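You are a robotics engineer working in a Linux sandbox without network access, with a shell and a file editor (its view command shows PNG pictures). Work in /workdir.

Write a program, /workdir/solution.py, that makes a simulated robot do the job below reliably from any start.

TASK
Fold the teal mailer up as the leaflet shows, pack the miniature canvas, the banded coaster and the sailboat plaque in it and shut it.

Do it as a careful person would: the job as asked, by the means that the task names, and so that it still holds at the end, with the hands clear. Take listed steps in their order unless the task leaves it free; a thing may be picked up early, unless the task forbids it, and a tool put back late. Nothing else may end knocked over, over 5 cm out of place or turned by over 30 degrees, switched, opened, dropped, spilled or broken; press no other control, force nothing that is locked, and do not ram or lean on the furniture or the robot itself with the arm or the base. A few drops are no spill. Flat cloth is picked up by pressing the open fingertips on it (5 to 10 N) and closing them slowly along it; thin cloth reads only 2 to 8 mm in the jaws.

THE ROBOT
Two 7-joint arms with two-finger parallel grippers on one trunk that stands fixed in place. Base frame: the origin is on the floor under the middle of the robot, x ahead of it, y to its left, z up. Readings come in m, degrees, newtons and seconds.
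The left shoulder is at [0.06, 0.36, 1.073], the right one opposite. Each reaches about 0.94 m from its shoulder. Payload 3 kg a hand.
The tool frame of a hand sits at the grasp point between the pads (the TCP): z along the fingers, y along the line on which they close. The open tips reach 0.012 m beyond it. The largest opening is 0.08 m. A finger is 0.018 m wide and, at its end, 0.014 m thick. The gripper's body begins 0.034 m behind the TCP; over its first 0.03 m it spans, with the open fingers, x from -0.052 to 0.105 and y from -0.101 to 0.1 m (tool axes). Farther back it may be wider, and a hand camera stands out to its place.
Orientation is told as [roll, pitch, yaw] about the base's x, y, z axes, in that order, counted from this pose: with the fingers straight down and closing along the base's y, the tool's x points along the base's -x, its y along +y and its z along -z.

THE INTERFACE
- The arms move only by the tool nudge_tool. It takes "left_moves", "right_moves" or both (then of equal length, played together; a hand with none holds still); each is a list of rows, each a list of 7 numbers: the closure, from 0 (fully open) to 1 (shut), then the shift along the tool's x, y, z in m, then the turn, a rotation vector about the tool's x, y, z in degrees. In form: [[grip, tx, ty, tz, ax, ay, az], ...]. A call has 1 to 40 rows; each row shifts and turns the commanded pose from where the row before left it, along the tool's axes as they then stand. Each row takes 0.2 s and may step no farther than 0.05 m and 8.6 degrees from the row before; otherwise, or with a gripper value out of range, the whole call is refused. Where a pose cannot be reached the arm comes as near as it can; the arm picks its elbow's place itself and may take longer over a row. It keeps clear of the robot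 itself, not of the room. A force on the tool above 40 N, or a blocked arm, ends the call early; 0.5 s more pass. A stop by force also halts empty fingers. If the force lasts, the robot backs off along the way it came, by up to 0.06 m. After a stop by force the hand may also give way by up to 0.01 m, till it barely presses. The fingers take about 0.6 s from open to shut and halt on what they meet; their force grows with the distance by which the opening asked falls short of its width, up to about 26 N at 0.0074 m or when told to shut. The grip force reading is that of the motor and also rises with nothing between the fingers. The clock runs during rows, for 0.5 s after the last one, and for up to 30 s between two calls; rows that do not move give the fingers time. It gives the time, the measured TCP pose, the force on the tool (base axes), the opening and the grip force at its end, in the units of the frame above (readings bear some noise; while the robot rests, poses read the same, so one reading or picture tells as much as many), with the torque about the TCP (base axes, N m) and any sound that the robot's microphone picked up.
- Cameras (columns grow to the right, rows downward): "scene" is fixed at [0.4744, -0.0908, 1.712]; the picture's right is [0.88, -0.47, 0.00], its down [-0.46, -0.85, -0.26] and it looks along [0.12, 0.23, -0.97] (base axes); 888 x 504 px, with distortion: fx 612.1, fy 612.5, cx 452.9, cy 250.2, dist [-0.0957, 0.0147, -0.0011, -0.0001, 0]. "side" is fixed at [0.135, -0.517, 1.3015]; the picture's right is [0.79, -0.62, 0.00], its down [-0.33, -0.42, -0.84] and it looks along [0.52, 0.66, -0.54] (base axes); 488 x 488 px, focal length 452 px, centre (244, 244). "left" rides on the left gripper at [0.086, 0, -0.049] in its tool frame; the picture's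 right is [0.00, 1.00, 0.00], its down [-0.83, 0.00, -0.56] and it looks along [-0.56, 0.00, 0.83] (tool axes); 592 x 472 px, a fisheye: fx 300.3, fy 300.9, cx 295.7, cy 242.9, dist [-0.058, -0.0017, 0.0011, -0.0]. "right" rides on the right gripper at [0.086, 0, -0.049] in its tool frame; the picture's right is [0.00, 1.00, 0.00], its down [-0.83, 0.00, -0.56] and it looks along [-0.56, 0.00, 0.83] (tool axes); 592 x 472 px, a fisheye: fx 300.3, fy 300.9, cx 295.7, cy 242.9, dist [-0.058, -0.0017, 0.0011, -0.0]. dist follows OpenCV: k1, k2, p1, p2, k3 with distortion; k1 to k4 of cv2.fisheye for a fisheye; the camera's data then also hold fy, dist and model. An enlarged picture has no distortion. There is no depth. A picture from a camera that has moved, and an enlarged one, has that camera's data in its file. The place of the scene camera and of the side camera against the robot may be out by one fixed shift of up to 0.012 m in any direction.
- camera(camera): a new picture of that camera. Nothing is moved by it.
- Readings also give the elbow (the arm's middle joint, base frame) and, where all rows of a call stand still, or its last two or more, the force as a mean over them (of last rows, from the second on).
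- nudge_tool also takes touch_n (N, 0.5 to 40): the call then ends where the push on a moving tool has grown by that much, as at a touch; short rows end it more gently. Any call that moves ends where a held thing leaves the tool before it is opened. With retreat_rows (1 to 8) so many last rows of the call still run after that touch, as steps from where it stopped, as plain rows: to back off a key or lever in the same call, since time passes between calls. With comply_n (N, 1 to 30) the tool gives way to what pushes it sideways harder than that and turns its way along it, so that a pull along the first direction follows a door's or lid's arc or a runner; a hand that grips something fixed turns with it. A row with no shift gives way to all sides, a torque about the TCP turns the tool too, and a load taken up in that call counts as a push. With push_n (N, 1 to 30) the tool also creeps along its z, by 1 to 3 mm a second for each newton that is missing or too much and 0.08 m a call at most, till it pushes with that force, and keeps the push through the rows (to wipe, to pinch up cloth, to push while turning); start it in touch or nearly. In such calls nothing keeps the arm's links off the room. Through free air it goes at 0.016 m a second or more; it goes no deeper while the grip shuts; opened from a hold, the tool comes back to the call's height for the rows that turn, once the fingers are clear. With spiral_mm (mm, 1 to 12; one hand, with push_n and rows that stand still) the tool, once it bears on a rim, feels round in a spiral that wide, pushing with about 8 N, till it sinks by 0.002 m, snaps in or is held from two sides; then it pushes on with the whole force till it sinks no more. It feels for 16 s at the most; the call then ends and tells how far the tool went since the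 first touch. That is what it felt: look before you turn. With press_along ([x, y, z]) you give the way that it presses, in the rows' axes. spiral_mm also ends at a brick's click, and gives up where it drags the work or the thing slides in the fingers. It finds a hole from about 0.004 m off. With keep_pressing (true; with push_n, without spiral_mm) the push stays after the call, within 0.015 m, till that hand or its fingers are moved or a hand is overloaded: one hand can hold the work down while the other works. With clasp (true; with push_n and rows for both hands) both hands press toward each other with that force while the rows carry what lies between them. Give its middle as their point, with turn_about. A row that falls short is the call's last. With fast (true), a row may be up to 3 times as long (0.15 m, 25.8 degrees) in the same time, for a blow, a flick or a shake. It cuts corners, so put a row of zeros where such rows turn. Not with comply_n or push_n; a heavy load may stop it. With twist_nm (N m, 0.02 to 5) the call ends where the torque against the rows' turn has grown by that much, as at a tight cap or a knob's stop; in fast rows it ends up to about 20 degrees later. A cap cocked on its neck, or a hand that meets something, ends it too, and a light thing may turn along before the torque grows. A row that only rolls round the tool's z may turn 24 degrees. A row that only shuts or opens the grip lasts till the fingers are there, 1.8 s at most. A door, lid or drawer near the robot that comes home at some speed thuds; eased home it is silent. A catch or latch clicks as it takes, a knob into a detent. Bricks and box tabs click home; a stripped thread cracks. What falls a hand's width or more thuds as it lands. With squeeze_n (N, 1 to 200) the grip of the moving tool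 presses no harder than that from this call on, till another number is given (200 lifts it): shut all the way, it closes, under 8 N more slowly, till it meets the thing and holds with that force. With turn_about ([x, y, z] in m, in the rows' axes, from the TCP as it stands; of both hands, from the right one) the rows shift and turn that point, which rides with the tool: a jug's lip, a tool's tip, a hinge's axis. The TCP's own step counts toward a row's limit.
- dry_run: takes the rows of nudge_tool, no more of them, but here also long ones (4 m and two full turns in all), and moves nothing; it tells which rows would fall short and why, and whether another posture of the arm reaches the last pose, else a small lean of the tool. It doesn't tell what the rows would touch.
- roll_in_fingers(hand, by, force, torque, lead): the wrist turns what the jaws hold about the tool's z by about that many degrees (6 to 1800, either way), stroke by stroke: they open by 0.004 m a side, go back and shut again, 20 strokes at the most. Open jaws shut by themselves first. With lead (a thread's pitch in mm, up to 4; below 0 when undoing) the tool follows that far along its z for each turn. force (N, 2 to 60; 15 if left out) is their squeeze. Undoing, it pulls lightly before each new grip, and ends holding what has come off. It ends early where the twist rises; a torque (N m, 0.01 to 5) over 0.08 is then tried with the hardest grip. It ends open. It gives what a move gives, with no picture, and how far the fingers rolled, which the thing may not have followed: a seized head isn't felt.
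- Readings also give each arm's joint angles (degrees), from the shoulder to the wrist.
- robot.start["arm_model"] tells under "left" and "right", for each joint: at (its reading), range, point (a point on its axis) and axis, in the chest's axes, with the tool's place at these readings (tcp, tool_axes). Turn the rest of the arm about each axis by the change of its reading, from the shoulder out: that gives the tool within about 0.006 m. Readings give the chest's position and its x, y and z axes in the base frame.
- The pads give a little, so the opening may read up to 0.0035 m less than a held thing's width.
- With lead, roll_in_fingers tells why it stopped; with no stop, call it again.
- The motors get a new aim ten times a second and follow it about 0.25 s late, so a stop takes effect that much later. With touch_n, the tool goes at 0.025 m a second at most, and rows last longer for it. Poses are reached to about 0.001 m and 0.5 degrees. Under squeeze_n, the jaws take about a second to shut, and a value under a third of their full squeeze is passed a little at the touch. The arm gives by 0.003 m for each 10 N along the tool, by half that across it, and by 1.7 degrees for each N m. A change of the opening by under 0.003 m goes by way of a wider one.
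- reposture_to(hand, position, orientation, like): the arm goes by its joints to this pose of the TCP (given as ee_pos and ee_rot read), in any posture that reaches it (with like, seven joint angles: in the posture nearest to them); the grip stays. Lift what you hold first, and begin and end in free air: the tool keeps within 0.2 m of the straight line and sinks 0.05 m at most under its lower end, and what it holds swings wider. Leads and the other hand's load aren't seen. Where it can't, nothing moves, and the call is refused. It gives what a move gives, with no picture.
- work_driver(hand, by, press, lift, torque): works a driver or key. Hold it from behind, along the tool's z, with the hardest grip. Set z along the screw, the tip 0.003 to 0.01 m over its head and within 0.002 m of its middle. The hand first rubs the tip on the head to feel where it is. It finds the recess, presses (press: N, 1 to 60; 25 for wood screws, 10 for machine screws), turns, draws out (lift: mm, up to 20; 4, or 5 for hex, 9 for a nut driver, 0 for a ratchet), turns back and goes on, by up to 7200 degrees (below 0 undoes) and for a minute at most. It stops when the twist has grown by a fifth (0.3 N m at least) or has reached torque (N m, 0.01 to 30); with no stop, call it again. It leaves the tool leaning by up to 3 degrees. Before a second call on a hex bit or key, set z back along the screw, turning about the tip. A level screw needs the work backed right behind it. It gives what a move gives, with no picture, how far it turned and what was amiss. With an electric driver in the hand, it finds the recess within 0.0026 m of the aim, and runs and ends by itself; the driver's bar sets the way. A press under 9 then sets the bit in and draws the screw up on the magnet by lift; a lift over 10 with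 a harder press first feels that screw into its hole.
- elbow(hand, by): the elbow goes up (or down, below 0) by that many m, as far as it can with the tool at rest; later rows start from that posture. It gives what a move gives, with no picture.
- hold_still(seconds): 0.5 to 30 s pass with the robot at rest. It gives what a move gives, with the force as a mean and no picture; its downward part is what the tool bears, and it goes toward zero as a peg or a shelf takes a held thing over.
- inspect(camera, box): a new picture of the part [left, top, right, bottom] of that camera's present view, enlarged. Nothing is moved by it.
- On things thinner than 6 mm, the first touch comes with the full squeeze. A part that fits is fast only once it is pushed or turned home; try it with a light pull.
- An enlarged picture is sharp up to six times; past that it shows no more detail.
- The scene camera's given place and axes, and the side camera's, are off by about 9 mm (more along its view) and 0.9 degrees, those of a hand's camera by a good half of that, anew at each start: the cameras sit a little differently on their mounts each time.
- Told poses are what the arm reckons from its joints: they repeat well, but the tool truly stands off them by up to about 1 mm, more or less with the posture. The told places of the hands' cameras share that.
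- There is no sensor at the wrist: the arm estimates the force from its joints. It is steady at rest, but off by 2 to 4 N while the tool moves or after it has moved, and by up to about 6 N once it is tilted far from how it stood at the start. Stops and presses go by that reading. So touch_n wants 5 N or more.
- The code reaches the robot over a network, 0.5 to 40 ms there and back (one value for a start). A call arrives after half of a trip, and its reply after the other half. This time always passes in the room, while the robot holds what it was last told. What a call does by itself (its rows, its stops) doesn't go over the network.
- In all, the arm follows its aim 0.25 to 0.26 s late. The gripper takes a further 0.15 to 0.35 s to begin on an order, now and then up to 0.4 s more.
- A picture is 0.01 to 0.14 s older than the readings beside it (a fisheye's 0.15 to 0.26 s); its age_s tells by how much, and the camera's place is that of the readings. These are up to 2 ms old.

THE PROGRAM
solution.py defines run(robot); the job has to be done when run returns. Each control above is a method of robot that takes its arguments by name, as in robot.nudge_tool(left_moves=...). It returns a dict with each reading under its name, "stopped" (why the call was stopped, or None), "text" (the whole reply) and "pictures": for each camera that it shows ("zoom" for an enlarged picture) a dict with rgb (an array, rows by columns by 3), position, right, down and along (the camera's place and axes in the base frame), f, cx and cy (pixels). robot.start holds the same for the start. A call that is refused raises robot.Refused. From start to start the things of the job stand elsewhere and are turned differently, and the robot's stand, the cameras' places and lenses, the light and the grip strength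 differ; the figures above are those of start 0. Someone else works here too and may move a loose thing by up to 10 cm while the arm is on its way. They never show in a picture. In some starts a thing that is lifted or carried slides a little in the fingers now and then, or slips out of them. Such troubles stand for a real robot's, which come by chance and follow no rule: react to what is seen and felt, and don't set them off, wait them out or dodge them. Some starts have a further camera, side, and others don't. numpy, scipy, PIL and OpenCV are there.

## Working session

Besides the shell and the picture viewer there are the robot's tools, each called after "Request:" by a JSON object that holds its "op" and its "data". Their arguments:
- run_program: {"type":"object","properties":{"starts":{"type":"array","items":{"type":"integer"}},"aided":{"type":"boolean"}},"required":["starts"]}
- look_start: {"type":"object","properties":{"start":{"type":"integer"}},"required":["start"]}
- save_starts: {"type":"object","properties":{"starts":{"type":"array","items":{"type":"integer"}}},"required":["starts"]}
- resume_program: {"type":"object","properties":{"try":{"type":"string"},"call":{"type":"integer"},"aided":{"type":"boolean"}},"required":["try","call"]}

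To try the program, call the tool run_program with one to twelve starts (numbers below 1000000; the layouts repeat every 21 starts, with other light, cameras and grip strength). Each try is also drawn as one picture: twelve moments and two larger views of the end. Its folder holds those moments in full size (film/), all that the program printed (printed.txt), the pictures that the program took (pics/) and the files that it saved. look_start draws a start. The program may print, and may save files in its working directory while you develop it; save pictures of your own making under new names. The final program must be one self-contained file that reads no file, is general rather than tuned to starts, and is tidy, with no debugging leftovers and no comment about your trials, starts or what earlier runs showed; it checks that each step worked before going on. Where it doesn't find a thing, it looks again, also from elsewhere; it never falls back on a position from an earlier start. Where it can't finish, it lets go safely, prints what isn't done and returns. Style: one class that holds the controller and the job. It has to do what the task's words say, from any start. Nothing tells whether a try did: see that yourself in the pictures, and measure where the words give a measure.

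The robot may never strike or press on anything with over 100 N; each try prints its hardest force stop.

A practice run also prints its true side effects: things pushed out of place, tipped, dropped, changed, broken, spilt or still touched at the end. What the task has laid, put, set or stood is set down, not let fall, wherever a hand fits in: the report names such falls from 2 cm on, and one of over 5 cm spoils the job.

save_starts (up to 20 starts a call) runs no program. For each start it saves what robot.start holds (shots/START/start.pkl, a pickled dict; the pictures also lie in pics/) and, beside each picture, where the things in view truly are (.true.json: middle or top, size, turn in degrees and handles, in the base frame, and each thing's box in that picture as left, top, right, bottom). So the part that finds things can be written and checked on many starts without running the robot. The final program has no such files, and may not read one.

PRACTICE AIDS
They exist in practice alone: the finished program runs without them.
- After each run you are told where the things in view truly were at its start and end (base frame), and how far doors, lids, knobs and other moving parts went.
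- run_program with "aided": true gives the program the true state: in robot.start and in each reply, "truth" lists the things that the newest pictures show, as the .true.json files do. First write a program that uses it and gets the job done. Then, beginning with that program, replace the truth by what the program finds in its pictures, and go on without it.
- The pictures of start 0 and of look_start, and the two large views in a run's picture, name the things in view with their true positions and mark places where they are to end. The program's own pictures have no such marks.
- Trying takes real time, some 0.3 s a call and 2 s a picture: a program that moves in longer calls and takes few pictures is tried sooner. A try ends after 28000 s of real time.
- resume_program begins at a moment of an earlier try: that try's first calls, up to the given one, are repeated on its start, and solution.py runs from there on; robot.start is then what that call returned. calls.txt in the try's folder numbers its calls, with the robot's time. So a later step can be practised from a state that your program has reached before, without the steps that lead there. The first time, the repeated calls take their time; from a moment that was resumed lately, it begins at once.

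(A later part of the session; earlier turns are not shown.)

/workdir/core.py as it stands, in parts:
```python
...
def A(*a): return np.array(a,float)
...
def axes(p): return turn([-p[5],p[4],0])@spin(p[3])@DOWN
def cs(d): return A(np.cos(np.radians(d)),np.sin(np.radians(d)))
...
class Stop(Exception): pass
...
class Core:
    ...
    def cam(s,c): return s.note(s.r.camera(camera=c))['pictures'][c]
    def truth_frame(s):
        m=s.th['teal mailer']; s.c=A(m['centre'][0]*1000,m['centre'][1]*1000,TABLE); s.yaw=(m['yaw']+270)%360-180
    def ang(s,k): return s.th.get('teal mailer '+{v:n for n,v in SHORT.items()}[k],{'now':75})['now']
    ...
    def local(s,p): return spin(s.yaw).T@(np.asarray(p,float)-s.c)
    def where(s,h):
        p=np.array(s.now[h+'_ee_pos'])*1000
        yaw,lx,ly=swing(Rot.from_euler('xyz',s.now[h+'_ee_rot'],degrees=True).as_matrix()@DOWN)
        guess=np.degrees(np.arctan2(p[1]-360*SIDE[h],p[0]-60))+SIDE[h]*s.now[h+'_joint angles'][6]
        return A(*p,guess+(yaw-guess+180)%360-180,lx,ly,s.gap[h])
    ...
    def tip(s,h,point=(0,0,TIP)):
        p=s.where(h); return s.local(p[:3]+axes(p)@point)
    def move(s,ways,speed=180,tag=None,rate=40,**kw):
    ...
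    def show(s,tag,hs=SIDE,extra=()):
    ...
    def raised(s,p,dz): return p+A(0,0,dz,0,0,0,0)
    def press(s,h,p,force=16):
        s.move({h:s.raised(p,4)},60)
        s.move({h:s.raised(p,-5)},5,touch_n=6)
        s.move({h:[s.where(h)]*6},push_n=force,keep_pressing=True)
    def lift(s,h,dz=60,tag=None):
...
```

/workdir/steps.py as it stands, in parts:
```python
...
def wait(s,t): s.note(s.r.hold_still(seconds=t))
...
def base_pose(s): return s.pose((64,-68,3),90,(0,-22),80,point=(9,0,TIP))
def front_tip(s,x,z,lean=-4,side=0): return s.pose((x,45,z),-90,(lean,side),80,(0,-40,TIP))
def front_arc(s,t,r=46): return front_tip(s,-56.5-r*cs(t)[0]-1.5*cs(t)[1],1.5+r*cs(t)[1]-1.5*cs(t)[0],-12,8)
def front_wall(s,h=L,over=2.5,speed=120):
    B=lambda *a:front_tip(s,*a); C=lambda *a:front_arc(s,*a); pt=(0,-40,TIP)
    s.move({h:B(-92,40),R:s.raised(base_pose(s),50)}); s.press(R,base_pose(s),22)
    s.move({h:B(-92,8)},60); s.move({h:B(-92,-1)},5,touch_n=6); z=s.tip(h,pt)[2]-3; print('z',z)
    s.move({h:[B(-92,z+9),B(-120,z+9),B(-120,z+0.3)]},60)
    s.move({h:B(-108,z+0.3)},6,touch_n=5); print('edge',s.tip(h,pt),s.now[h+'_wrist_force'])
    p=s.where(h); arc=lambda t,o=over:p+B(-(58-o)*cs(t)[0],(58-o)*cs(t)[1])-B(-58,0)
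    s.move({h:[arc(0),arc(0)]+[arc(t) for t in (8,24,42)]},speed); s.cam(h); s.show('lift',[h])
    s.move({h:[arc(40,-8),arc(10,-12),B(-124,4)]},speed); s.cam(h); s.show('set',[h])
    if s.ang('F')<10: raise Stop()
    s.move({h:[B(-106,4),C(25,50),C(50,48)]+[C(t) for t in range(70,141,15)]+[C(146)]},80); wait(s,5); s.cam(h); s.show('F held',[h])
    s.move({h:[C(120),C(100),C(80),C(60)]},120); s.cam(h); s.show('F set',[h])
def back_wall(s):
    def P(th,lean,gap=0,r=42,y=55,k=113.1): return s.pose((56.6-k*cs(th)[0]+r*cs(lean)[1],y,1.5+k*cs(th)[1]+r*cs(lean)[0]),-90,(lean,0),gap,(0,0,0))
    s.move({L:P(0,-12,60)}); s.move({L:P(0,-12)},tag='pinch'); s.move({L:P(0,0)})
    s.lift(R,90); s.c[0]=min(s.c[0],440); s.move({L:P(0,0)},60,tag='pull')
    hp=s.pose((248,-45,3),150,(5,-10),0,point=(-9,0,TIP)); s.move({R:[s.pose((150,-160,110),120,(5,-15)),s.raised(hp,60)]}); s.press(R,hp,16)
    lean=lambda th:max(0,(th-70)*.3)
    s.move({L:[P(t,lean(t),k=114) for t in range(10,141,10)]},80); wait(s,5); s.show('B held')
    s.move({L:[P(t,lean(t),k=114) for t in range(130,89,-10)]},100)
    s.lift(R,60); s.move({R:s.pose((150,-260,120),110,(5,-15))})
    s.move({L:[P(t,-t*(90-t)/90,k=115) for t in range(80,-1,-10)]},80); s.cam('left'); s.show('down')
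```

Request:
{"op": "run_program", "data": {"starts": [11,29], "aided": true}}

```text
start 11: the program ran to its end; ended at 18 s after 14 calls; force stops 0; side effects: mailer is still touched; mailer back is still touched; mailer lid is still touched; picture: runs/044_start11/film.png
truly, at the start (base frame, m): teal mailer middle [0.391, 0.138, 0.741], turned -91.0 degrees; miniature canvas middle [0.67, -0.128, 0.748], turned -156.0 degrees; teal mailer inside top [0.395, 0.138, 0.743], turned -91.0 degrees; banded coaster middle [0.64, -0.042, 0.748], turned 84.0 degrees; sailboat plaque middle [0.455, -0.146, 0.749], turned 91.0 degrees; teal mailer left back ear middle [0.478, 0.251, 0.741], turned to 0.0 degrees (shut 90.0, open 0.0); teal mailer left lid wing middle [0.564, 0.238, 0.741], turned to 0.0 degrees (shut 90.0, open 0.0); teal mailer left wall top middle [0.394, 0.293, 0.741], turned to 0.0 degrees (shut 90.0, open 0.0); teal mailer left outer wall middle [0.394, 0.261, 0.741], turned to -0.0 degrees (shut 90.0, open 0.0); teal mailer left inner wall middle [0.395, 0.325, 0.741], turned to 0.0 degrees (shut 90.0, open 0.0); teal mailer back wall middle [0.476, 0.136, 0.741], turned to -0.0 degrees (shut 90.0, open 0.0); teal mailer lid middle [0.56, 0.134, 0.741], turned to -0.0 degrees (shut 90.0, open 0.0); holed disc middle [0.535, 0.459, 0.75], turned -90.0 degrees; teal mailer tuck flap middle [0.64, 0.132, 0.741], turned to -0.0 degrees (shut 90.0, open 0.0); top knob middle [0.37, 0.464, 0.76], turned -90.0 degrees; teal mailer left front ear middle [0.309, 0.255, 0.741], turned to -0.0 degrees (shut 90.0, open 0.0)
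truly, at the end (base frame, m): teal mailer middle [0.393, 0.141, 0.742], turned -92.0 degrees; miniature canvas middle [0.67, -0.128, 0.748], turned -156.0 degrees; teal mailer inside top [0.397, 0.141, 0.743], turned -92.0 degrees; banded coaster middle [0.64, -0.042, 0.748], turned 84.0 degrees; sailboat plaque middle [0.455, -0.146, 0.749], turned 91.0 degrees; teal mailer front wall middle [0.308, 0.144, 0.742], turned to 1.3 degrees (shut 90.0, open 0.0); teal mailer right back ear middle [0.474, 0.024, 0.742], turned to 0.1 degrees (shut 90.0, open 0.0); teal mailer back wall middle [0.479, 0.139, 0.741], turned to -0.0 degrees (shut 90.0, open 0.0); teal mailer left front ear middle [0.313, 0.259, 0.742], turned to 0.0 degrees (shut 90.0, open 0.0); teal mailer right outer wall middle [0.39, 0.019, 0.741], turned to 0.0 degrees (shut 90.0, open 0.0); teal mailer right wall top middle [0.389, -0.014, 0.742], turned to -0.0 degrees (shut 90.0, open 0.0); teal mailer right lid wing middle [0.561, 0.033, 0.742], turned to 0.2 degrees (shut 90.0, open 0.0); teal mailer left outer wall middle [0.397, 0.264, 0.742], turned to 0.0 degrees (shut 90.0, open 0.0); teal mailer lid middle [0.563, 0.136, 0.741], turned to 0.1 degrees (shut 90.0, open 0.0); teal mailer right inner wall middle [0.388, -0.045, 0.742], turned to -0.0 degrees (shut 90.0, open 0.0); teal mailer left wall top middle [0.398, 0.296, 0.742], turned to 0.0 degrees (shut 90.0, open 0.0)
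truly, parts that move: teal mailer left back ear turns from 90 (shut) to 0 (open) degrees: 0 at the start, 0 to 0 on the way, 0 at the end; teal mailer left lid wing turns from 90 (shut) to 0 (open) degrees: 0 at the start, 0 to 0 on the way, 0 at the end; teal mailer left wall top turns from 90 (shut) to 0 (open) degrees: 0 at the start, 0 to 0 on the way, 0 at the end; teal mailer left outer wall turns from 90 (shut) to 0 (open) degrees: -0 at the start, -0 to -0 on the way, 0 at the end; teal mailer left inner wall turns from 90 (shut) to 0 (open) degrees: 0 at the start, 0 to 0 on the way, 0 at the end; teal mailer back wall turns from 90 (shut) to 0 (open) degrees: -0 at the start, -0 to -0 on the way, -0 at the end; teal mailer lid turns from 90 (shut) to 0 (open) degrees: -0 at the start, -0 to 0.1 on the way, 0.1 at the end; teal mailer tuck flap turns from 90 (shut) to 0 (open) degrees: -0 at the start, -0 to -0 on the way, -0 at the end
z 0.9081033158286118
edge [-112.5   45.4    1.3] [-1.4, -0.6, -1.5]
[17] lift |L [-56 44 41] F[ 0 -1 -1] op80.1 | M[2, 3, 2] -1/0
[18] set |L [-84 45 7] F[-1 -1 -1] op80.1 | M[2, 3, 2] -1/0
STOPPED

start 29: the program ran to its end; ended at 18 s after 14 calls; force stops 0; side effects: mailer is still touched; mailer back is still touched; mailer lid is still touched; picture: runs/044_start29/film.png
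truly, at the start (base frame, m): teal mailer middle [0.504, 0.18, 0.741], turned -89.0 degrees; miniature canvas middle [0.714, -0.089, 0.748], turned -118.0 degrees; teal mailer inside top [0.508, 0.181, 0.743], turned -89.0 degrees; banded coaster middle [0.514, -0.156, 0.748], turned 57.0 degrees; sailboat plaque middle [0.439, -0.141, 0.749], turned -77.0 degrees; teal mailer left back ear middle [0.586, 0.297, 0.741], turned to 0.0 degrees (shut 90.0, open 0.0); teal mailer left outer wall middle [0.502, 0.303, 0.741], turned to -0.0 degrees (shut 90.0, open 0.0); teal mailer left wall top middle [0.501, 0.335, 0.741], turned to 0.0 degrees (shut 90.0, open 0.0); teal mailer left inner wall middle [0.501, 0.367, 0.741], turned to 0.0 degrees (shut 90.0, open 0.0); teal mailer back wall middle [0.589, 0.182, 0.741], turned to -0.0 degrees (shut 90.0, open 0.0); teal mailer left front ear middle [0.418, 0.294, 0.741], turned to -0.0 degrees (shut 90.0, open 0.0); teal mailer left lid wing middle [0.672, 0.286, 0.741], turned to 0.0 degrees (shut 90.0, open 0.0); top knob middle [0.47, 0.464, 0.76], turned -90.0 degrees; teal mailer lid middle [0.673, 0.183, 0.741], turned to -0.0 degrees (shut 90.0, open 0.0); teal mailer front wall middle [0.418, 0.179, 0.741], turned to 0.0 degrees (shut 90.0, open 0.0); holed disc middle [0.635, 0.459, 0.75], turned -90.0 degrees
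truly, at the end (base frame, m): teal mailer middle [0.505, 0.183, 0.741], turned -89.0 degrees; miniature canvas middle [0.714, -0.089, 0.748], turned -118.0 degrees; teal mailer inside top [0.509, 0.183, 0.743], turned -89.0 degrees; banded coaster middle [0.514, -0.156, 0.748], turned 57.0 degrees; sailboat plaque middle [0.439, -0.141, 0.749], turned -77.0 degrees; teal mailer front wall middle [0.42, 0.182, 0.742], turned to 0.2 degrees (shut 90.0, open 0.0); teal mailer right back ear middle [0.591, 0.07, 0.742], turned to 0.1 degrees (shut 90.0, open 0.0); teal mailer back wall middle [0.591, 0.185, 0.741], turned to -0.0 degrees (shut 90.0, open 0.0); teal mailer left front ear middle [0.419, 0.296, 0.742], turned to 0.0 degrees (shut 90.0, open 0.0); teal mailer right outer wall middle [0.507, 0.061, 0.741], turned to 0.0 degrees (shut 90.0, open 0.0); teal mailer right lid wing middle [0.677, 0.083, 0.742], turned to 0.1 degrees (shut 90.0, open 0.0); teal mailer right wall top middle [0.508, 0.029, 0.742], turned to -0.0 degrees (shut 90.0, open 0.0); teal mailer left outer wall middle [0.503, 0.306, 0.742], turned to 0.1 degrees (shut 90.0, open 0.0); teal mailer lid middle [0.674, 0.187, 0.741], turned to 0.0 degrees (shut 90.0, open 0.0); teal mailer right inner wall middle [0.509, -0.003, 0.742], turned to -0.0 degrees (shut 90.0, open 0.0); teal mailer left wall top middle [0.502, 0.338, 0.742], turned to -0.0 degrees (shut 90.0, open 0.0)
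truly, parts that move: teal mailer left back ear turns from 90 (shut) to 0 (open) degrees: 0 at the start, 0 to 0 on the way, 0 at the end; teal mailer left outer wall turns from 90 (shut) to 0 (open) degrees: -0 at the start, -0 to 0.1 on the way, 0.1 at the end; teal mailer left wall top turns from 90 (shut) to 0 (open) degrees: 0 at the start, 0 to 0 on the way, -0 at the end; teal mailer left inner wall turns from 90 (shut) to 0 (open) degrees: 0 at the start, 0 to 0 on the way, 0 at the end; teal mailer back wall turns from 90 (shut) to 0 (open) degrees: -0 at the start, -0 to -0 on the way, -0 at the end; teal mailer left front ear turns from 90 (shut) to 0 (open) degrees: -0 at the start, -0 to -0 on the way, 0 at the end; teal mailer left lid wing turns from 90 (shut) to 0 (open) degrees: 0 at the start, 0 to 0 on the way, 0 at the end; teal mailer lid turns from 90 (shut) to 0 (open) degrees: -0 at the start, -0 to -0 on the way, 0 at the end
z 0.6763286595676163
edge [-115.    44.6    0.7] [0.8, 1.5, 0.6]
[16] lift |L [-59 45 41] F[-1 1 1] op80.0 | M[1, 3, 1] 0/0
[18] set |L [-84 44 6] F[-1 2 0] op80.0 | M[1, 3, 1] 0/0
STOPPED
```

```bash
cd /workdir; cat runs/044_start11/calls.txt | head -12; cat > solution.py <<'E'
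import sys; sys.path.insert(0,'/workdir')
from steps import *
@guarded
def run(s):
    h=L; s.cam('left'); s.cam('scene'); s.truth_frame(); pt=(0,-40,TIP); B=lambda *a:front_tip(s,*a)
    z=s.tip(h,pt)[2]; print(s.tip(h,pt))
    for over,dz,steps in ((3,0,(0,4,8,12,18,24,32,42)),(3,-0.6,(0,42))):
        s.cam('scene'); s.truth_frame()
        s.move({h:[B(-125,z+6),B(-120,z+dz)]},60)
        arc=lambda t:B(-56.5-(58-over)*cs(t)[0],z+dz+(58-over)*cs(t)[1])
        s.move({h:arc(0)},15); cur=arc(0)
        for t0,t in zip(steps,steps[1:]):
            print('  ',t0,s.ang('F'),s.tip(h,pt),np.round(s.now['left_wrist_force']))
            w=s.where(h); s.move({h:[w+arc(u)-arc(t0) for u in np.linspace(t0,t,int((t-t0)/14)+2)[1:]]},120); s.cam('left')
        print('  ',t,s.ang('F'),s.tip(h,pt),np.round(s.now['left_wrist_force']))
        s.move({h:B(-130,30)}); s.cam('left'); s.show('off')
        if s.ang('F')>5: break
E
```

```text
1 0.1 s camera
2 3.2 s nudge_tool
3 4.5 s nudge_tool
4 6.6 s nudge_tool
5 8.3 s nudge_tool
6 9.4 s nudge_tool
7 11.2 s nudge_tool
8 12.8 s nudge_tool
9 15.1 s nudge_tool
10 16.8 s nudge_tool
11 16.8 s camera
12 18.1 s nudge_tool
```

Request:
{"op": "resume_program", "data": {"try": "044_start11", "call": 8, "aided": true}}

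```text
start 11: the program ran to its end; ended at 26 s after 28 calls; force stops 0; side effects: mailer is still touched; mailer back is still touched; mailer lid is still touched; picture: runs/045_start11/film.png
truly, at the start (base frame, m): teal mailer middle [0.391, 0.138, 0.741], turned -91.0 degrees; miniature canvas middle [0.67, -0.128, 0.748], turned -156.0 degrees; teal mailer inside top [0.395, 0.138, 0.743], turned -91.0 degrees; banded coaster middle [0.64, -0.042, 0.748], turned 84.0 degrees; sailboat plaque middle [0.455, -0.146, 0.749], turned 91.0 degrees; teal mailer left back ear middle [0.478, 0.251, 0.741], turned to 0.0 degrees (shut 90.0, open 0.0); teal mailer left lid wing middle [0.564, 0.238, 0.741], turned to 0.0 degrees (shut 90.0, open 0.0); teal mailer left wall top middle [0.394, 0.293, 0.741], turned to 0.0 degrees (shut 90.0, open 0.0); teal mailer left outer wall middle [0.394, 0.261, 0.741], turned to -0.0 degrees (shut 90.0, open 0.0); teal mailer left inner wall middle [0.395, 0.325, 0.741], turned to 0.0 degrees (shut 90.0, open 0.0); teal mailer back wall middle [0.476, 0.136, 0.741], turned to -0.0 degrees (shut 90.0, open 0.0); teal mailer lid middle [0.56, 0.134, 0.741], turned to -0.0 degrees (shut 90.0, open 0.0); holed disc middle [0.535, 0.459, 0.75], turned -90.0 degrees; teal mailer tuck flap middle [0.64, 0.132, 0.741], turned to -0.0 degrees (shut 90.0, open 0.0); top knob middle [0.37, 0.464, 0.76], turned -90.0 degrees; teal mailer left front ear middle [0.309, 0.255, 0.741], turned to -0.0 degrees (shut 90.0, open 0.0)
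truly, at the end (base frame, m): teal mailer middle [0.395, 0.143, 0.742], turned -92.0 degrees; miniature canvas middle [0.67, -0.128, 0.748], turned -156.0 degrees; teal mailer inside top [0.399, 0.142, 0.743], turned -92.0 degrees; banded coaster middle [0.64, -0.042, 0.748], turned 84.0 degrees; sailboat plaque middle [0.455, -0.146, 0.749], turned 91.0 degrees; teal mailer right back ear middle [0.475, 0.024, 0.742], turned to 0.1 degrees (shut 90.0, open 0.0); teal mailer front wall middle [0.31, 0.146, 0.744], turned to 5.9 degrees (shut 90.0, open 0.0); teal mailer back wall middle [0.481, 0.139, 0.741], turned to -0.0 degrees (shut 90.0, open 0.0); teal mailer left front ear middle [0.316, 0.261, 0.744], turned to 0.0 degrees (shut 90.0, open 0.0); teal mailer right outer wall middle [0.39, 0.02, 0.742], turned to 0.1 degrees (shut 90.0, open 0.0); teal mailer right wall top middle [0.389, -0.012, 0.742], turned to -0.0 degrees (shut 90.0, open 0.0); teal mailer right lid wing middle [0.561, 0.032, 0.742], turned to 0.2 degrees (shut 90.0, open 0.0); teal mailer lid middle [0.565, 0.136, 0.742], turned to 0.1 degrees (shut 90.0, open 0.0); teal mailer left outer wall middle [0.4, 0.265, 0.742], turned to 0.1 degrees (shut 90.0, open 0.0); teal mailer right inner wall middle [0.388, -0.044, 0.742], turned to -0.0 degrees (shut 90.0, open 0.0); teal mailer left wall top middle [0.402, 0.297, 0.742], turned to -0.0 degrees (shut 90.0, open 0.0)
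truly, parts that move: teal mailer left back ear turns from 90 (shut) to 0 (open) degrees: 0 at the start, 0 to 0 on the way, 0 at the end; teal mailer left lid wing turns from 90 (shut) to 0 (open) degrees: 0 at the start, 0 to 0 on the way, 0 at the end; teal mailer left wall top turns from 90 (shut) to 0 (open) degrees: 0 at the start, 0 to 0 on the way, -0 at the end; teal mailer left outer wall turns from 90 (shut) to 0 (open) degrees: -0 at the start, -0 to 0.1 on the way, 0.1 at the end; teal mailer left inner wall turns from 90 (shut) to 0 (open) degrees: 0 at the start, 0 to 0 on the way, 0 at the end; teal mailer back wall turns from 90 (shut) to 0 (open) degrees: -0 at the start, -0 to -0 on the way, -0 at the end; teal mailer lid turns from 90 (shut) to 0 (open) degrees: -0 at the start, -0 to 0.1 on the way, 0.1 at the end; teal mailer tuck flap turns from 90 (shut) to 0 (open) degrees: -0 at the start, -0 to -0 on the way, -0 at the end
[-120.4   43.3    0.9]
   0 -0.0 [-113.4   46.     0.6] [-6. -1.  1.]
   4 1.2 [-110.5   44.8    4.9] [-1.  0. -0.]
   8 1.2 [-110.3   45.1    9.1] [-0.  1. -2.]
   12 1.2 [-110.    44.9   12.7] [-1. -0. -2.]
   18 1.2 [-108.6   44.5   17.9] [-1. -1. -1.]
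   24 1.2 [-106.1   45.1   23.5] [-1.  0. -1.]
   32 1.2 [-102.9   44.7   30. ] [-2. -1. -1.]
   42 1.2 [-97.2  44.5  37.6] [ 0. -0. -0.]
[21] off |L [-90 45 33] F[ 1 -2 1] op80.1 |R [ 65 -58 6] F[-1 -7 22] op80.1 | M[1, 1, 2] -1/0
   0 0.8 [-113.6   45.4    0.1] [-7.  2.  3.]
   42 5.9 [-97.2  44.9  36.8] [-0. -0. -1.]
[26] off |L [-90 46 33] F[-2 -2 -1] op80.1 |R [ 67 -58 6] F[ 0 -4 20] op79.8 | F=6 M[2, 2, 2] 0/0
```

```bash
cd /workdir
cat > solution.py <<'E'
import sys; sys.path.insert(0,'/workdir')
from steps import *
@guarded
def run(s):
    h=L; s.cam('left'); s.cam('scene'); s.truth_frame(); pt=(0,-40,TIP); B=lambda x,z:front_tip(s,x,z,-2.6)
    over=4.5; z=0.0
    s.move({h:[B(-125,z+6),B(-120,z+1),B(-120,z)]},30)
    arc=lambda t:B(-56.5-(58-over)*cs(t)[0],z+(58-over)*cs(t)[1])
    s.move({h:arc(0)},15); p0=arc(0)
    def look(t):
        s.cam('left'); print('  ',t,s.ang('F'),s.tip(h,pt),np.round(s.now['left_wrist_force']),s.local(np.array(s.th['teal mailer']['centre'])*1000))
        s.r.inspect(camera='left',box=[140,200,240,280])
    look(0); steps=(0,3,7,12,17,22,30,42)
    for t0,t in zip(steps,steps[1:]):
        w=s.where(h); s.move({h:[w+arc(t)-arc(t0)]},120); look(t)
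E
```

```text
(no output)
```

Request:
{"op": "resume_program", "data": {"try": "044_start11", "call": 8, "aided": true}}

```text
start 11: the program ran to its end; ended at 21 s after 27 calls; force stops 0; side effects: mailer is still touched; mailer back is still touched; mailer lid is still touched; picture: runs/046_start11/film.png
truly, at the start (base frame, m): teal mailer middle [0.391, 0.138, 0.741], turned -91.0 degrees; miniature canvas middle [0.67, -0.128, 0.748], turned -156.0 degrees; teal mailer inside top [0.395, 0.138, 0.743], turned -91.0 degrees; banded coaster middle [0.64, -0.042, 0.748], turned 84.0 degrees; sailboat plaque middle [0.455, -0.146, 0.749], turned 91.0 degrees; teal mailer left back ear middle [0.478, 0.251, 0.741], turned to 0.0 degrees (shut 90.0, open 0.0); teal mailer left lid wing middle [0.564, 0.238, 0.741], turned to 0.0 degrees (shut 90.0, open 0.0); teal mailer left wall top middle [0.394, 0.293, 0.741], turned to 0.0 degrees (shut 90.0, open 0.0); teal mailer left outer wall middle [0.394, 0.261, 0.741], turned to -0.0 degrees (shut 90.0, open 0.0); teal mailer left inner wall middle [0.395, 0.325, 0.741], turned to 0.0 degrees (shut 90.0, open 0.0); teal mailer back wall middle [0.476, 0.136, 0.741], turned to -0.0 degrees (shut 90.0, open 0.0); teal mailer lid middle [0.56, 0.134, 0.741], turned to -0.0 degrees (shut 90.0, open 0.0); holed disc middle [0.535, 0.459, 0.75], turned -90.0 degrees; teal mailer tuck flap middle [0.64, 0.132, 0.741], turned to -0.0 degrees (shut 90.0, open 0.0); top knob middle [0.37, 0.464, 0.76], turned -90.0 degrees; teal mailer left front ear middle [0.309, 0.255, 0.741], turned to -0.0 degrees (shut 90.0, open 0.0)
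truly, at the end (base frame, m): teal mailer middle [0.394, 0.141, 0.742], turned -92.0 degrees; miniature canvas middle [0.67, -0.128, 0.748], turned -156.0 degrees; teal mailer inside top [0.398, 0.141, 0.743], turned -92.0 degrees; banded coaster middle [0.64, -0.042, 0.748], turned 84.0 degrees; sailboat plaque middle [0.455, -0.146, 0.749], turned 91.0 degrees; teal mailer right back ear middle [0.475, 0.024, 0.742], turned to 0.1 degrees (shut 90.0, open 0.0); teal mailer back wall middle [0.48, 0.139, 0.741], turned to -0.0 degrees (shut 90.0, open 0.0); teal mailer front wall middle [0.309, 0.144, 0.742], turned to -0.0 degrees (shut 90.0, open 0.0); teal mailer right outer wall middle [0.39, 0.019, 0.742], turned to 0.0 degrees (shut 90.0, open 0.0); teal mailer left front ear middle [0.314, 0.259, 0.742], turned to 0.0 degrees (shut 90.0, open 0.0); teal mailer left outer wall middle [0.398, 0.264, 0.742], turned to 0.0 degrees (shut 90.0, open 0.0); teal mailer right wall top middle [0.389, -0.013, 0.742], turned to -0.0 degrees (shut 90.0, open 0.0); teal mailer right lid wing middle [0.561, 0.033, 0.742], turned to 0.2 degrees (shut 90.0, open 0.0); teal mailer lid middle [0.564, 0.136, 0.742], turned to 0.1 degrees (shut 90.0, open 0.0); teal mailer left wall top middle [0.399, 0.296, 0.742], turned to 0.0 degrees (shut 90.0, open 0.0); teal mailer right inner wall middle [0.388, -0.045, 0.742], turned to -0.0 degrees (shut 90.0, open 0.0)
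truly, parts that move: teal mailer left back ear turns from 90 (shut) to 0 (open) degrees: 0 at the start, 0 to 0 on the way, 0 at the end; teal mailer left lid wing turns from 90 (shut) to 0 (open) degrees: 0 at the start, 0 to 0 on the way, 0 at the end; teal mailer left wall top turns from 90 (shut) to 0 (open) degrees: 0 at the start, 0 to 0 on the way, 0 at the end; teal mailer left outer wall turns from 90 (shut) to 0 (open) degrees: -0 at the start, -0 to -0 on the way, 0 at the end; teal mailer left inner wall turns from 90 (shut) to 0 (open) degrees: 0 at the start, 0 to 0 on the way, 0 at the end; teal mailer back wall turns from 90 (shut) to 0 (open) degrees: -0 at the start, -0 to -0 on the way, -0 at the end; teal mailer lid turns from 90 (shut) to 0 (open) degrees: -0 at the start, -0 to 0.1 on the way, 0.1 at the end; teal mailer tuck flap turns from 90 (shut) to 0 (open) degrees: -0 at the start, -0 to -0 on the way, -0 at the end
   0 -0.0 [-113.    45.6   -0.5] [-7. -0.  1.] [1. 1. 2.]
   3 2.3 [-112.1   45.9    2. ] [-7.  2. -2.] [2. 1. 2.]
   7 5.4 [-111.8   46.1    5.3] [-6.  2. -3.] [2. 1. 2.]
   12 10.0 [-111.2   45.9   10.5] [-6.  1. -3.] [2. 1. 2.]
   17 -0.0 [-107.8   45.2   15.3] [-1.  1. -1.] [2. 1. 2.]
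   22 -0.0 [-106.4   45.1   20. ] [-1. -1. -0.] [2. 1. 2.]
   30 -0.0 [-103.2   44.7   26.6] [-1.  0. -1.] [2. 1. 2.]
   42 -0.0 [-96.9  45.5  35.3] [ 0. -2. -0.] [2. 1. 2.]
```

```bash
cd /workdir; ls runs/046_start11/pics/*.png | head -30; python - <<'E'
from PIL import Image; import glob
P=sorted(glob.glob('runs/046_start11/pics/*zoom*.png'))[:6]
ims=[Image.open(p).convert('RGB').resize((560,448)) for p in P]
W=Image.new('RGB',(1680,896))
for k,i in enumerate(ims): W.paste(i,(560*(k%3),448*(k//3)))
W.save('v/a.png')
E
```

```text
runs/046_start11/pics/012_left.png
runs/046_start11/pics/013_scene.png
runs/046_start11/pics/016_left.png
runs/046_start11/pics/017_zoom.png
runs/046_start11/pics/019_left.png
runs/046_start11/pics/020_zoom.png
runs/046_start11/pics/022_left.png
runs/046_start11/pics/023_zoom.png
runs/046_start11/pics/026_left.png
runs/046_start11/pics/027_zoom.png
runs/046_start11/pics/029_left.png
runs/046_start11/pics/030_zoom.png
runs/046_start11/pics/032_left.png
runs/046_start11/pics/033_zoom.png
runs/046_start11/pics/035_left.png
runs/046_start11/pics/036_zoom.png
runs/046_start11/pics/038_left.png
runs/046_start11/pics/039_zoom.png
```

View /workdir/v/a.png

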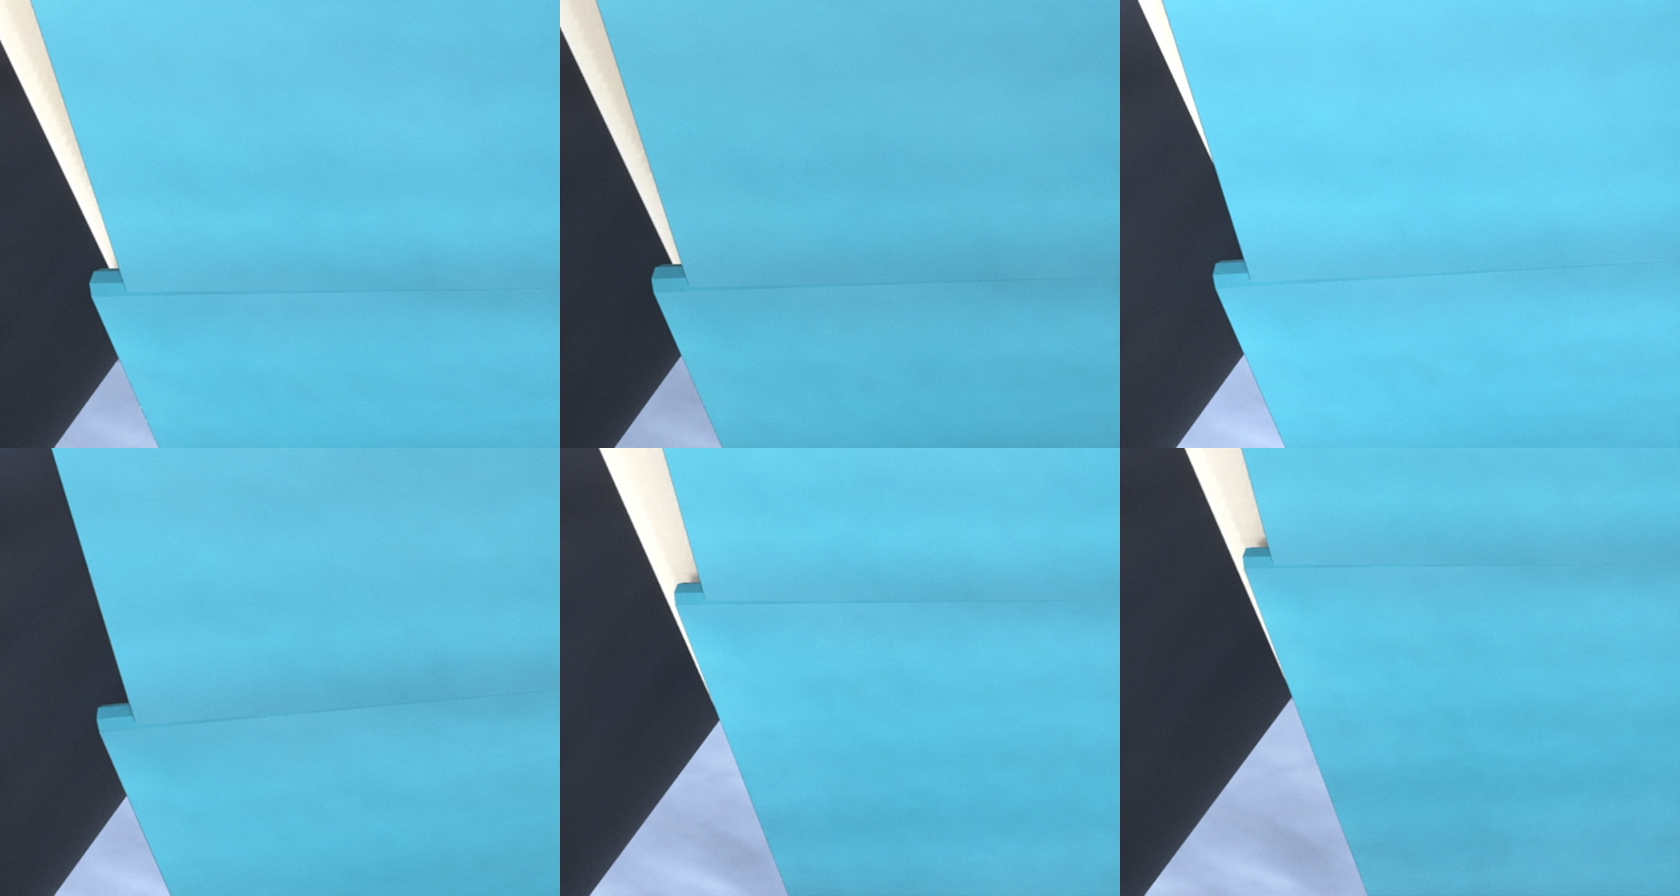

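```bash
cd /workdir; python - <<'E'
from PIL import Image; import glob
P=sorted(glob.glob('runs/046_start11/pics/*left*.png'))[1:7]
ims=[Image.open(p).convert('RGB').crop((120,90,240,190)).resize((480,400),Image.LANCZOS) for p in P[:5]]+[Image.open(P[3]).convert('RGB').resize((480,400))]
W=Image.new('RGB',(1440,800))
for k,i in enumerate(ims): W.paste(i,(480*(k%3),400*(k//3)))
W.save('v/a.png')
E
```

```text
(no output)
```

View /workdir/v/a.png

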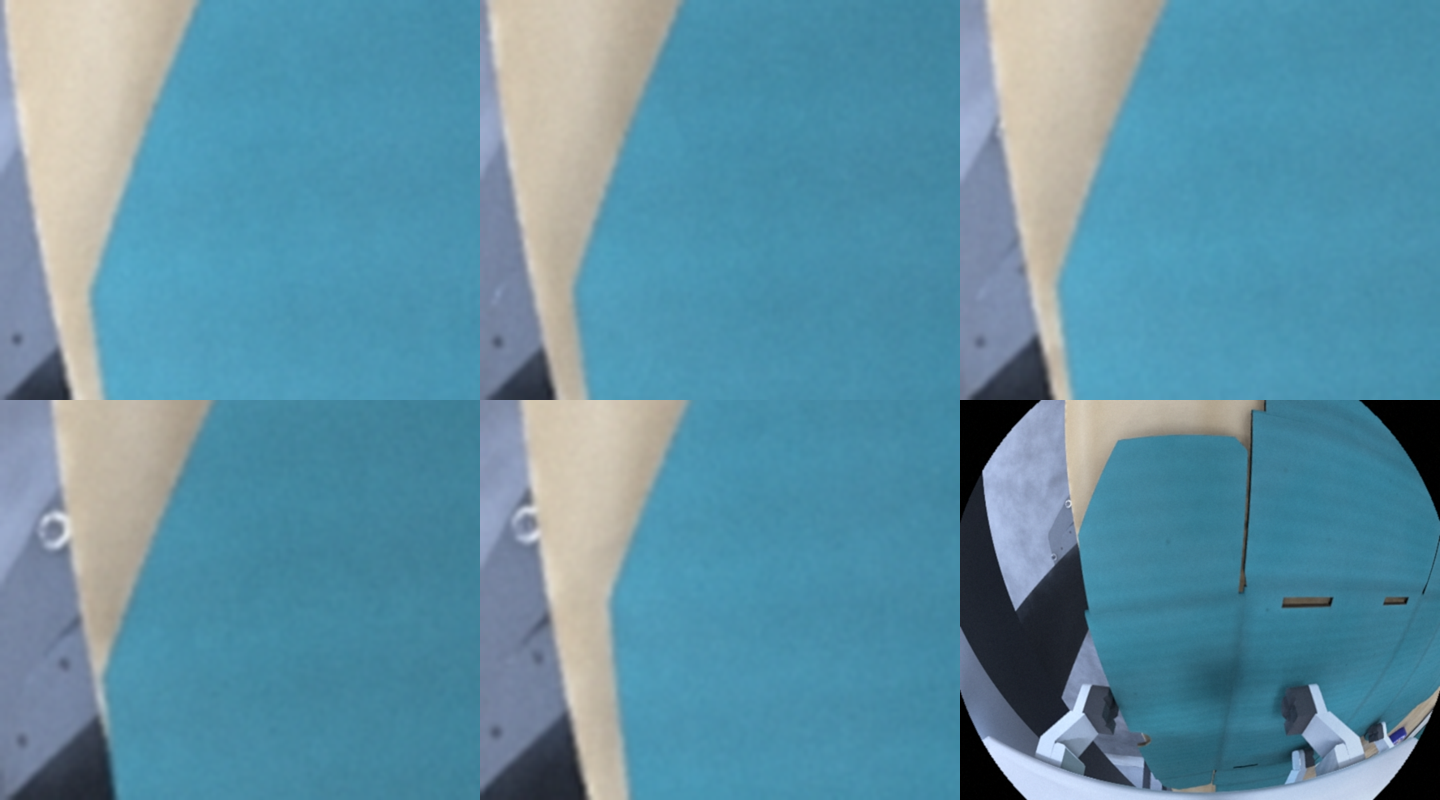

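```bash
cd /workdir; cat > solution.py <<'E'
import sys; sys.path.insert(0,'/workdir')
from steps import *
@guarded
def run(s):
    h=L; s.cam('left'); s.cam('scene'); s.truth_frame(); pt=(0,-40,TIP); B=lambda x,z:front_tip(s,x,z,-2.6)
    over=9; z=0.0
    s.move({h:[B(-125,z+6),B(-120,z+1),B(-120,z)]},30)
    arc=lambda t:B(-56.5-(58-over)*cs(t)[0],z+(58-over*.3)*cs(t)[1])
    s.move({h:arc(0)},15); p0=arc(0)
    def look(t):
        s.cam('left'); print('  ',t,s.ang('F'),s.tip(h,pt),np.round(s.now['left_wrist_force']),s.local(np.array(s.th['teal mailer']['centre'])*1000))
        s.r.inspect(camera='left',box=[130,320,230,400])
    look(0); steps=(0,6,12,17,22,30,42)
    for t0,t in zip(steps,steps[1:]):
        w=s.where(h); s.move({h:[w+arc(t)-arc(t0)]},120); look(t)
E
cat > zooms.py <<'E'
from PIL import Image; import glob,sys
d=sorted(glob.glob('runs/*'))[-1]
P=sorted(glob.glob(d+'/pics/*zoom*.png'))[:6]
ims=[Image.open(p).convert('RGB').resize((450,360)) for p in P]
W=Image.new('RGB',(1350,720))
for k,i in enumerate(ims): W.paste(i,(450*(k%3),360*(k//3)))
W.save('v/a.png')
E
```

```text
(no output)
```

Request:
{"op": "resume_program", "data": {"try": "044_start11", "call": 8, "aided": true}}

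```text
start 11: the program ran to its end; ended at 17 s after 8 calls; force stops 1, the hardest at 40 N; side effects: mailer is still touched; mailer back is still touched; picture: runs/047_start11/film.png
truly, at the start (base frame, m): teal mailer middle [0.391, 0.138, 0.741], turned -91.0 degrees; miniature canvas middle [0.67, -0.128, 0.748], turned -156.0 degrees; teal mailer inside top [0.395, 0.138, 0.743], turned -91.0 degrees; banded coaster middle [0.64, -0.042, 0.748], turned 84.0 degrees; sailboat plaque middle [0.455, -0.146, 0.749], turned 91.0 degrees; teal mailer left back ear middle [0.478, 0.251, 0.741], turned to 0.0 degrees (shut 90.0, open 0.0); teal mailer left lid wing middle [0.564, 0.238, 0.741], turned to 0.0 degrees (shut 90.0, open 0.0); teal mailer left wall top middle [0.394, 0.293, 0.741], turned to 0.0 degrees (shut 90.0, open 0.0); teal mailer left outer wall middle [0.394, 0.261, 0.741], turned to -0.0 degrees (shut 90.0, open 0.0); teal mailer left inner wall middle [0.395, 0.325, 0.741], turned to 0.0 degrees (shut 90.0, open 0.0); teal mailer back wall middle [0.476, 0.136, 0.741], turned to -0.0 degrees (shut 90.0, open 0.0); teal mailer lid middle [0.56, 0.134, 0.741], turned to -0.0 degrees (shut 90.0, open 0.0); holed disc middle [0.535, 0.459, 0.75], turned -90.0 degrees; teal mailer tuck flap middle [0.64, 0.132, 0.741], turned to -0.0 degrees (shut 90.0, open 0.0); top knob middle [0.37, 0.464, 0.76], turned -90.0 degrees; teal mailer left front ear middle [0.309, 0.255, 0.741], turned to -0.0 degrees (shut 90.0, open 0.0)
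truly, at the end (base frame, m): teal mailer middle [0.399, 0.141, 0.742], turned -93.0 degrees; miniature canvas middle [0.67, -0.128, 0.748], turned -156.0 degrees; teal mailer inside top [0.402, 0.141, 0.743], turned -93.0 degrees; banded coaster middle [0.64, -0.042, 0.748], turned 84.0 degrees; sailboat plaque middle [0.455, -0.146, 0.749], turned 91.0 degrees; teal mailer front wall middle [0.313, 0.146, 0.742], turned to 0.9 degrees (shut 90.0, open 0.0); teal mailer right back ear middle [0.477, 0.022, 0.742], turned to 0.1 degrees (shut 90.0, open 0.0); teal mailer back wall middle [0.484, 0.137, 0.741], turned to -0.0 degrees (shut 90.0, open 0.0); teal mailer left front ear middle [0.32, 0.26, 0.742], turned to 0.0 degrees (shut 90.0, open 0.0); teal mailer right outer wall middle [0.392, 0.019, 0.742], turned to 0.0 degrees (shut 90.0, open 0.0); teal mailer left outer wall middle [0.405, 0.264, 0.742], turned to 0.1 degrees (shut 90.0, open 0.0); teal mailer right wall top middle [0.391, -0.013, 0.742], turned to -0.0 degrees (shut 90.0, open 0.0); teal mailer right lid wing middle [0.564, 0.03, 0.742], turned to 0.2 degrees (shut 90.0, open 0.0); teal mailer lid middle [0.568, 0.133, 0.742], turned to 0.1 degrees (shut 90.0, open 0.0); teal mailer left wall top middle [0.406, 0.296, 0.742], turned to -0.0 degrees (shut 90.0, open 0.0); teal mailer right inner wall middle [0.389, -0.045, 0.742], turned to -0.0 degrees (shut 90.0, open 0.0)
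truly, parts that move: teal mailer left back ear turns from 90 (shut) to 0 (open) degrees: 0 at the start, 0 to 0 on the way, 0 at the end; teal mailer left lid wing turns from 90 (shut) to 0 (open) degrees: 0 at the start, 0 to 0 on the way, 0 at the end; teal mailer left wall top turns from 90 (shut) to 0 (open) degrees: 0 at the start, 0 to 0 on the way, -0 at the end; teal mailer left outer wall turns from 90 (shut) to 0 (open) degrees: -0 at the start, -0 to 0.1 on the way, 0.1 at the end; teal mailer left inner wall turns from 90 (shut) to 0 (open) degrees: 0 at the start, 0 to 0 on the way, 0 at the end; teal mailer back wall turns from 90 (shut) to 0 (open) degrees: -0 at the start, -0 to -0 on the way, -0 at the end; teal mailer lid turns from 90 (shut) to 0 (open) degrees: -0 at the start, -0 to 0.1 on the way, 0.1 at the end; teal mailer tuck flap turns from 90 (shut) to 0 (open) degrees: -0 at the start, -0 to -0 on the way, -0 at the end
   0 0.2 [-113.1   45.6   -0.3] [-23.  -2.   1.] [1. 1. 1.]
[17] None |L [-69 47 5] F[-1 -1 0] op80.1 err[ 4.2 1.3 -2.1 -0. -0.3 0. ] | M[7, 1, 1] -2/0 stopped in row 1 (right hand): the force on the tool passed its limit at 40 N (the readings are from after the stop); the commanded pose is now the me
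STOPPED
```

```bash
cd /workdir; python zooms.py
```

```text
(no output)
```

View /workdir/v/a.png

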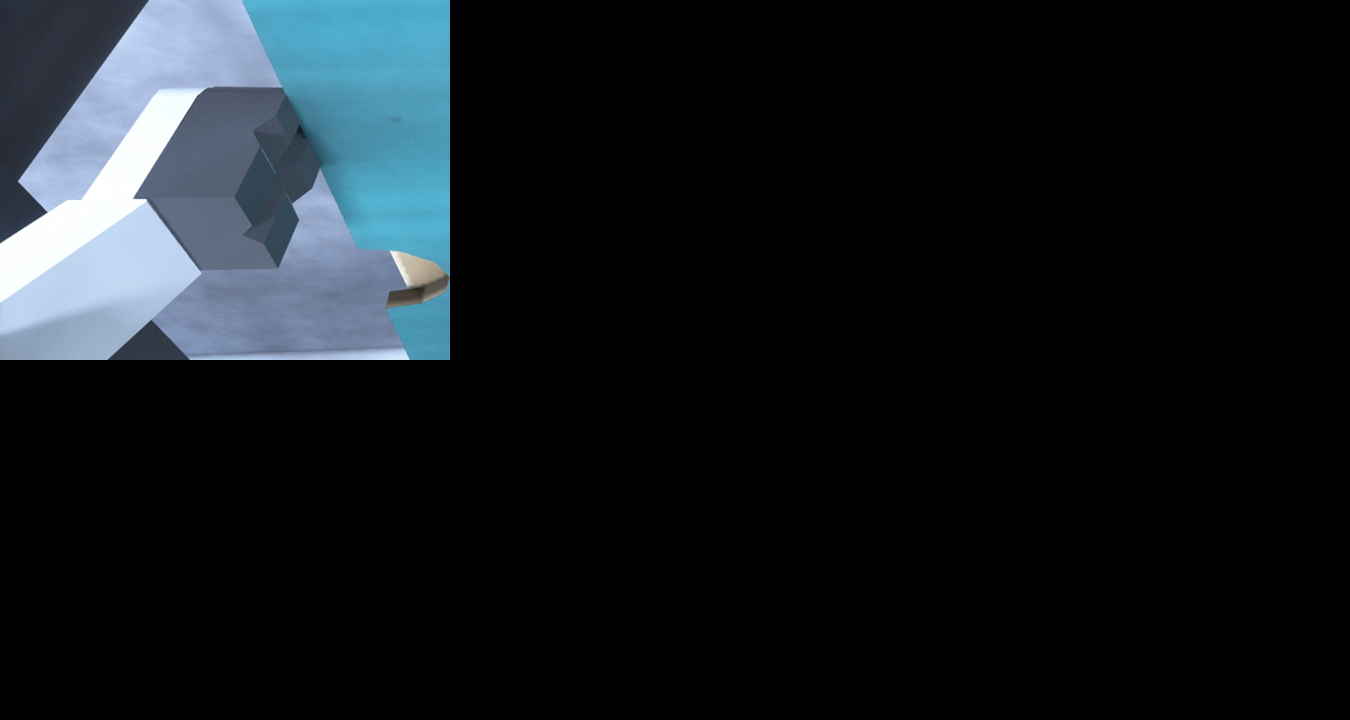

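```bash
cd /workdir
python - <<'E'
t=open('steps.py').read()
a=t.index('def front_wall'); b=t.index('def back_wall')
t=t[:a]+'''def front_wall(s,h=L,over=3.5):
    B=lambda x,z:front_tip(s,x,z,-14); C=lambda *a:front_arc(s,*a); pt=(0,-40,TIP)
    edge=280 if s.c[0]<450 else 380; dx=edge-25-(s.c[0]-114.5)
    s.move({R:s.raised(base_pose(s),50)}); s.press(R,base_pose(s),8)
    p=s.where(R); down=list(axes(p).T@A(0,0,-1))
    s.move({R:[p]*4+[p+A(dx,0,0,0,0,0,0)]},40,push_n=8,press_along=down,tag='drag'); s.move({R:[s.where(R)]*6},push_n=16,press_along=down,keep_pressing=True)
    s.cam('scene'); s.truth_frame()
    s.move({h:[B(-124,60),B(-124,5)]}); s.move({h:B(-122,-10)},30,tag='down')
    arc=lambda t,o=over:B(-56.5-(58-o)*cs(t)[0]+2.5,(58-o)*cs(t)[1]-10)
    s.move({h:arc(0)},20,tag='on'); w=s.where(h)
    s.move({h:[w+arc(t)-arc(0) for t in (10,20,30,42)]},60); s.cam(h); s.show('lift',[h])
    s.move({h:[arc(40,-8),arc(20,-12),B(-124,4)]},100); s.cam(h); s.show('set',[h])
    if s.ang('F')<10: raise Stop()
    s.move({h:[B(-106,4),C(25,50),C(50,48)]+[C(t) for t in range(70,141,15)]+[C(146)]},80); wait(s,5); s.cam(h); s.show('F held',[h])
    s.move({h:[C(120),C(100),C(80),C(60)]},120); s.cam(h); s.show('F set',[h])
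'''+t[b:]
open('steps.py','w').write(t)
t=open('core.py').read()
t=t.replace("s.move({h:[s.where(h)]*6},push_n=force,keep_pressing=True)","s.move({h:[s.where(h)]*6},push_n=force,keep_pressing=True,press_along=list(axes(p).T@A(0,0,-1)))")
open('core.py','w').write(t)
E
cat > solution.py <<'E'
import sys; sys.path.insert(0,'/workdir')
from steps import *
@guarded
def run(s):
    s.cam('scene'); s.truth_frame()
    front_wall(s); s.cam('scene'); s.truth_frame()
    if s.ang('F')>60: back_wall(s)
E
```

```text
(no output)
```

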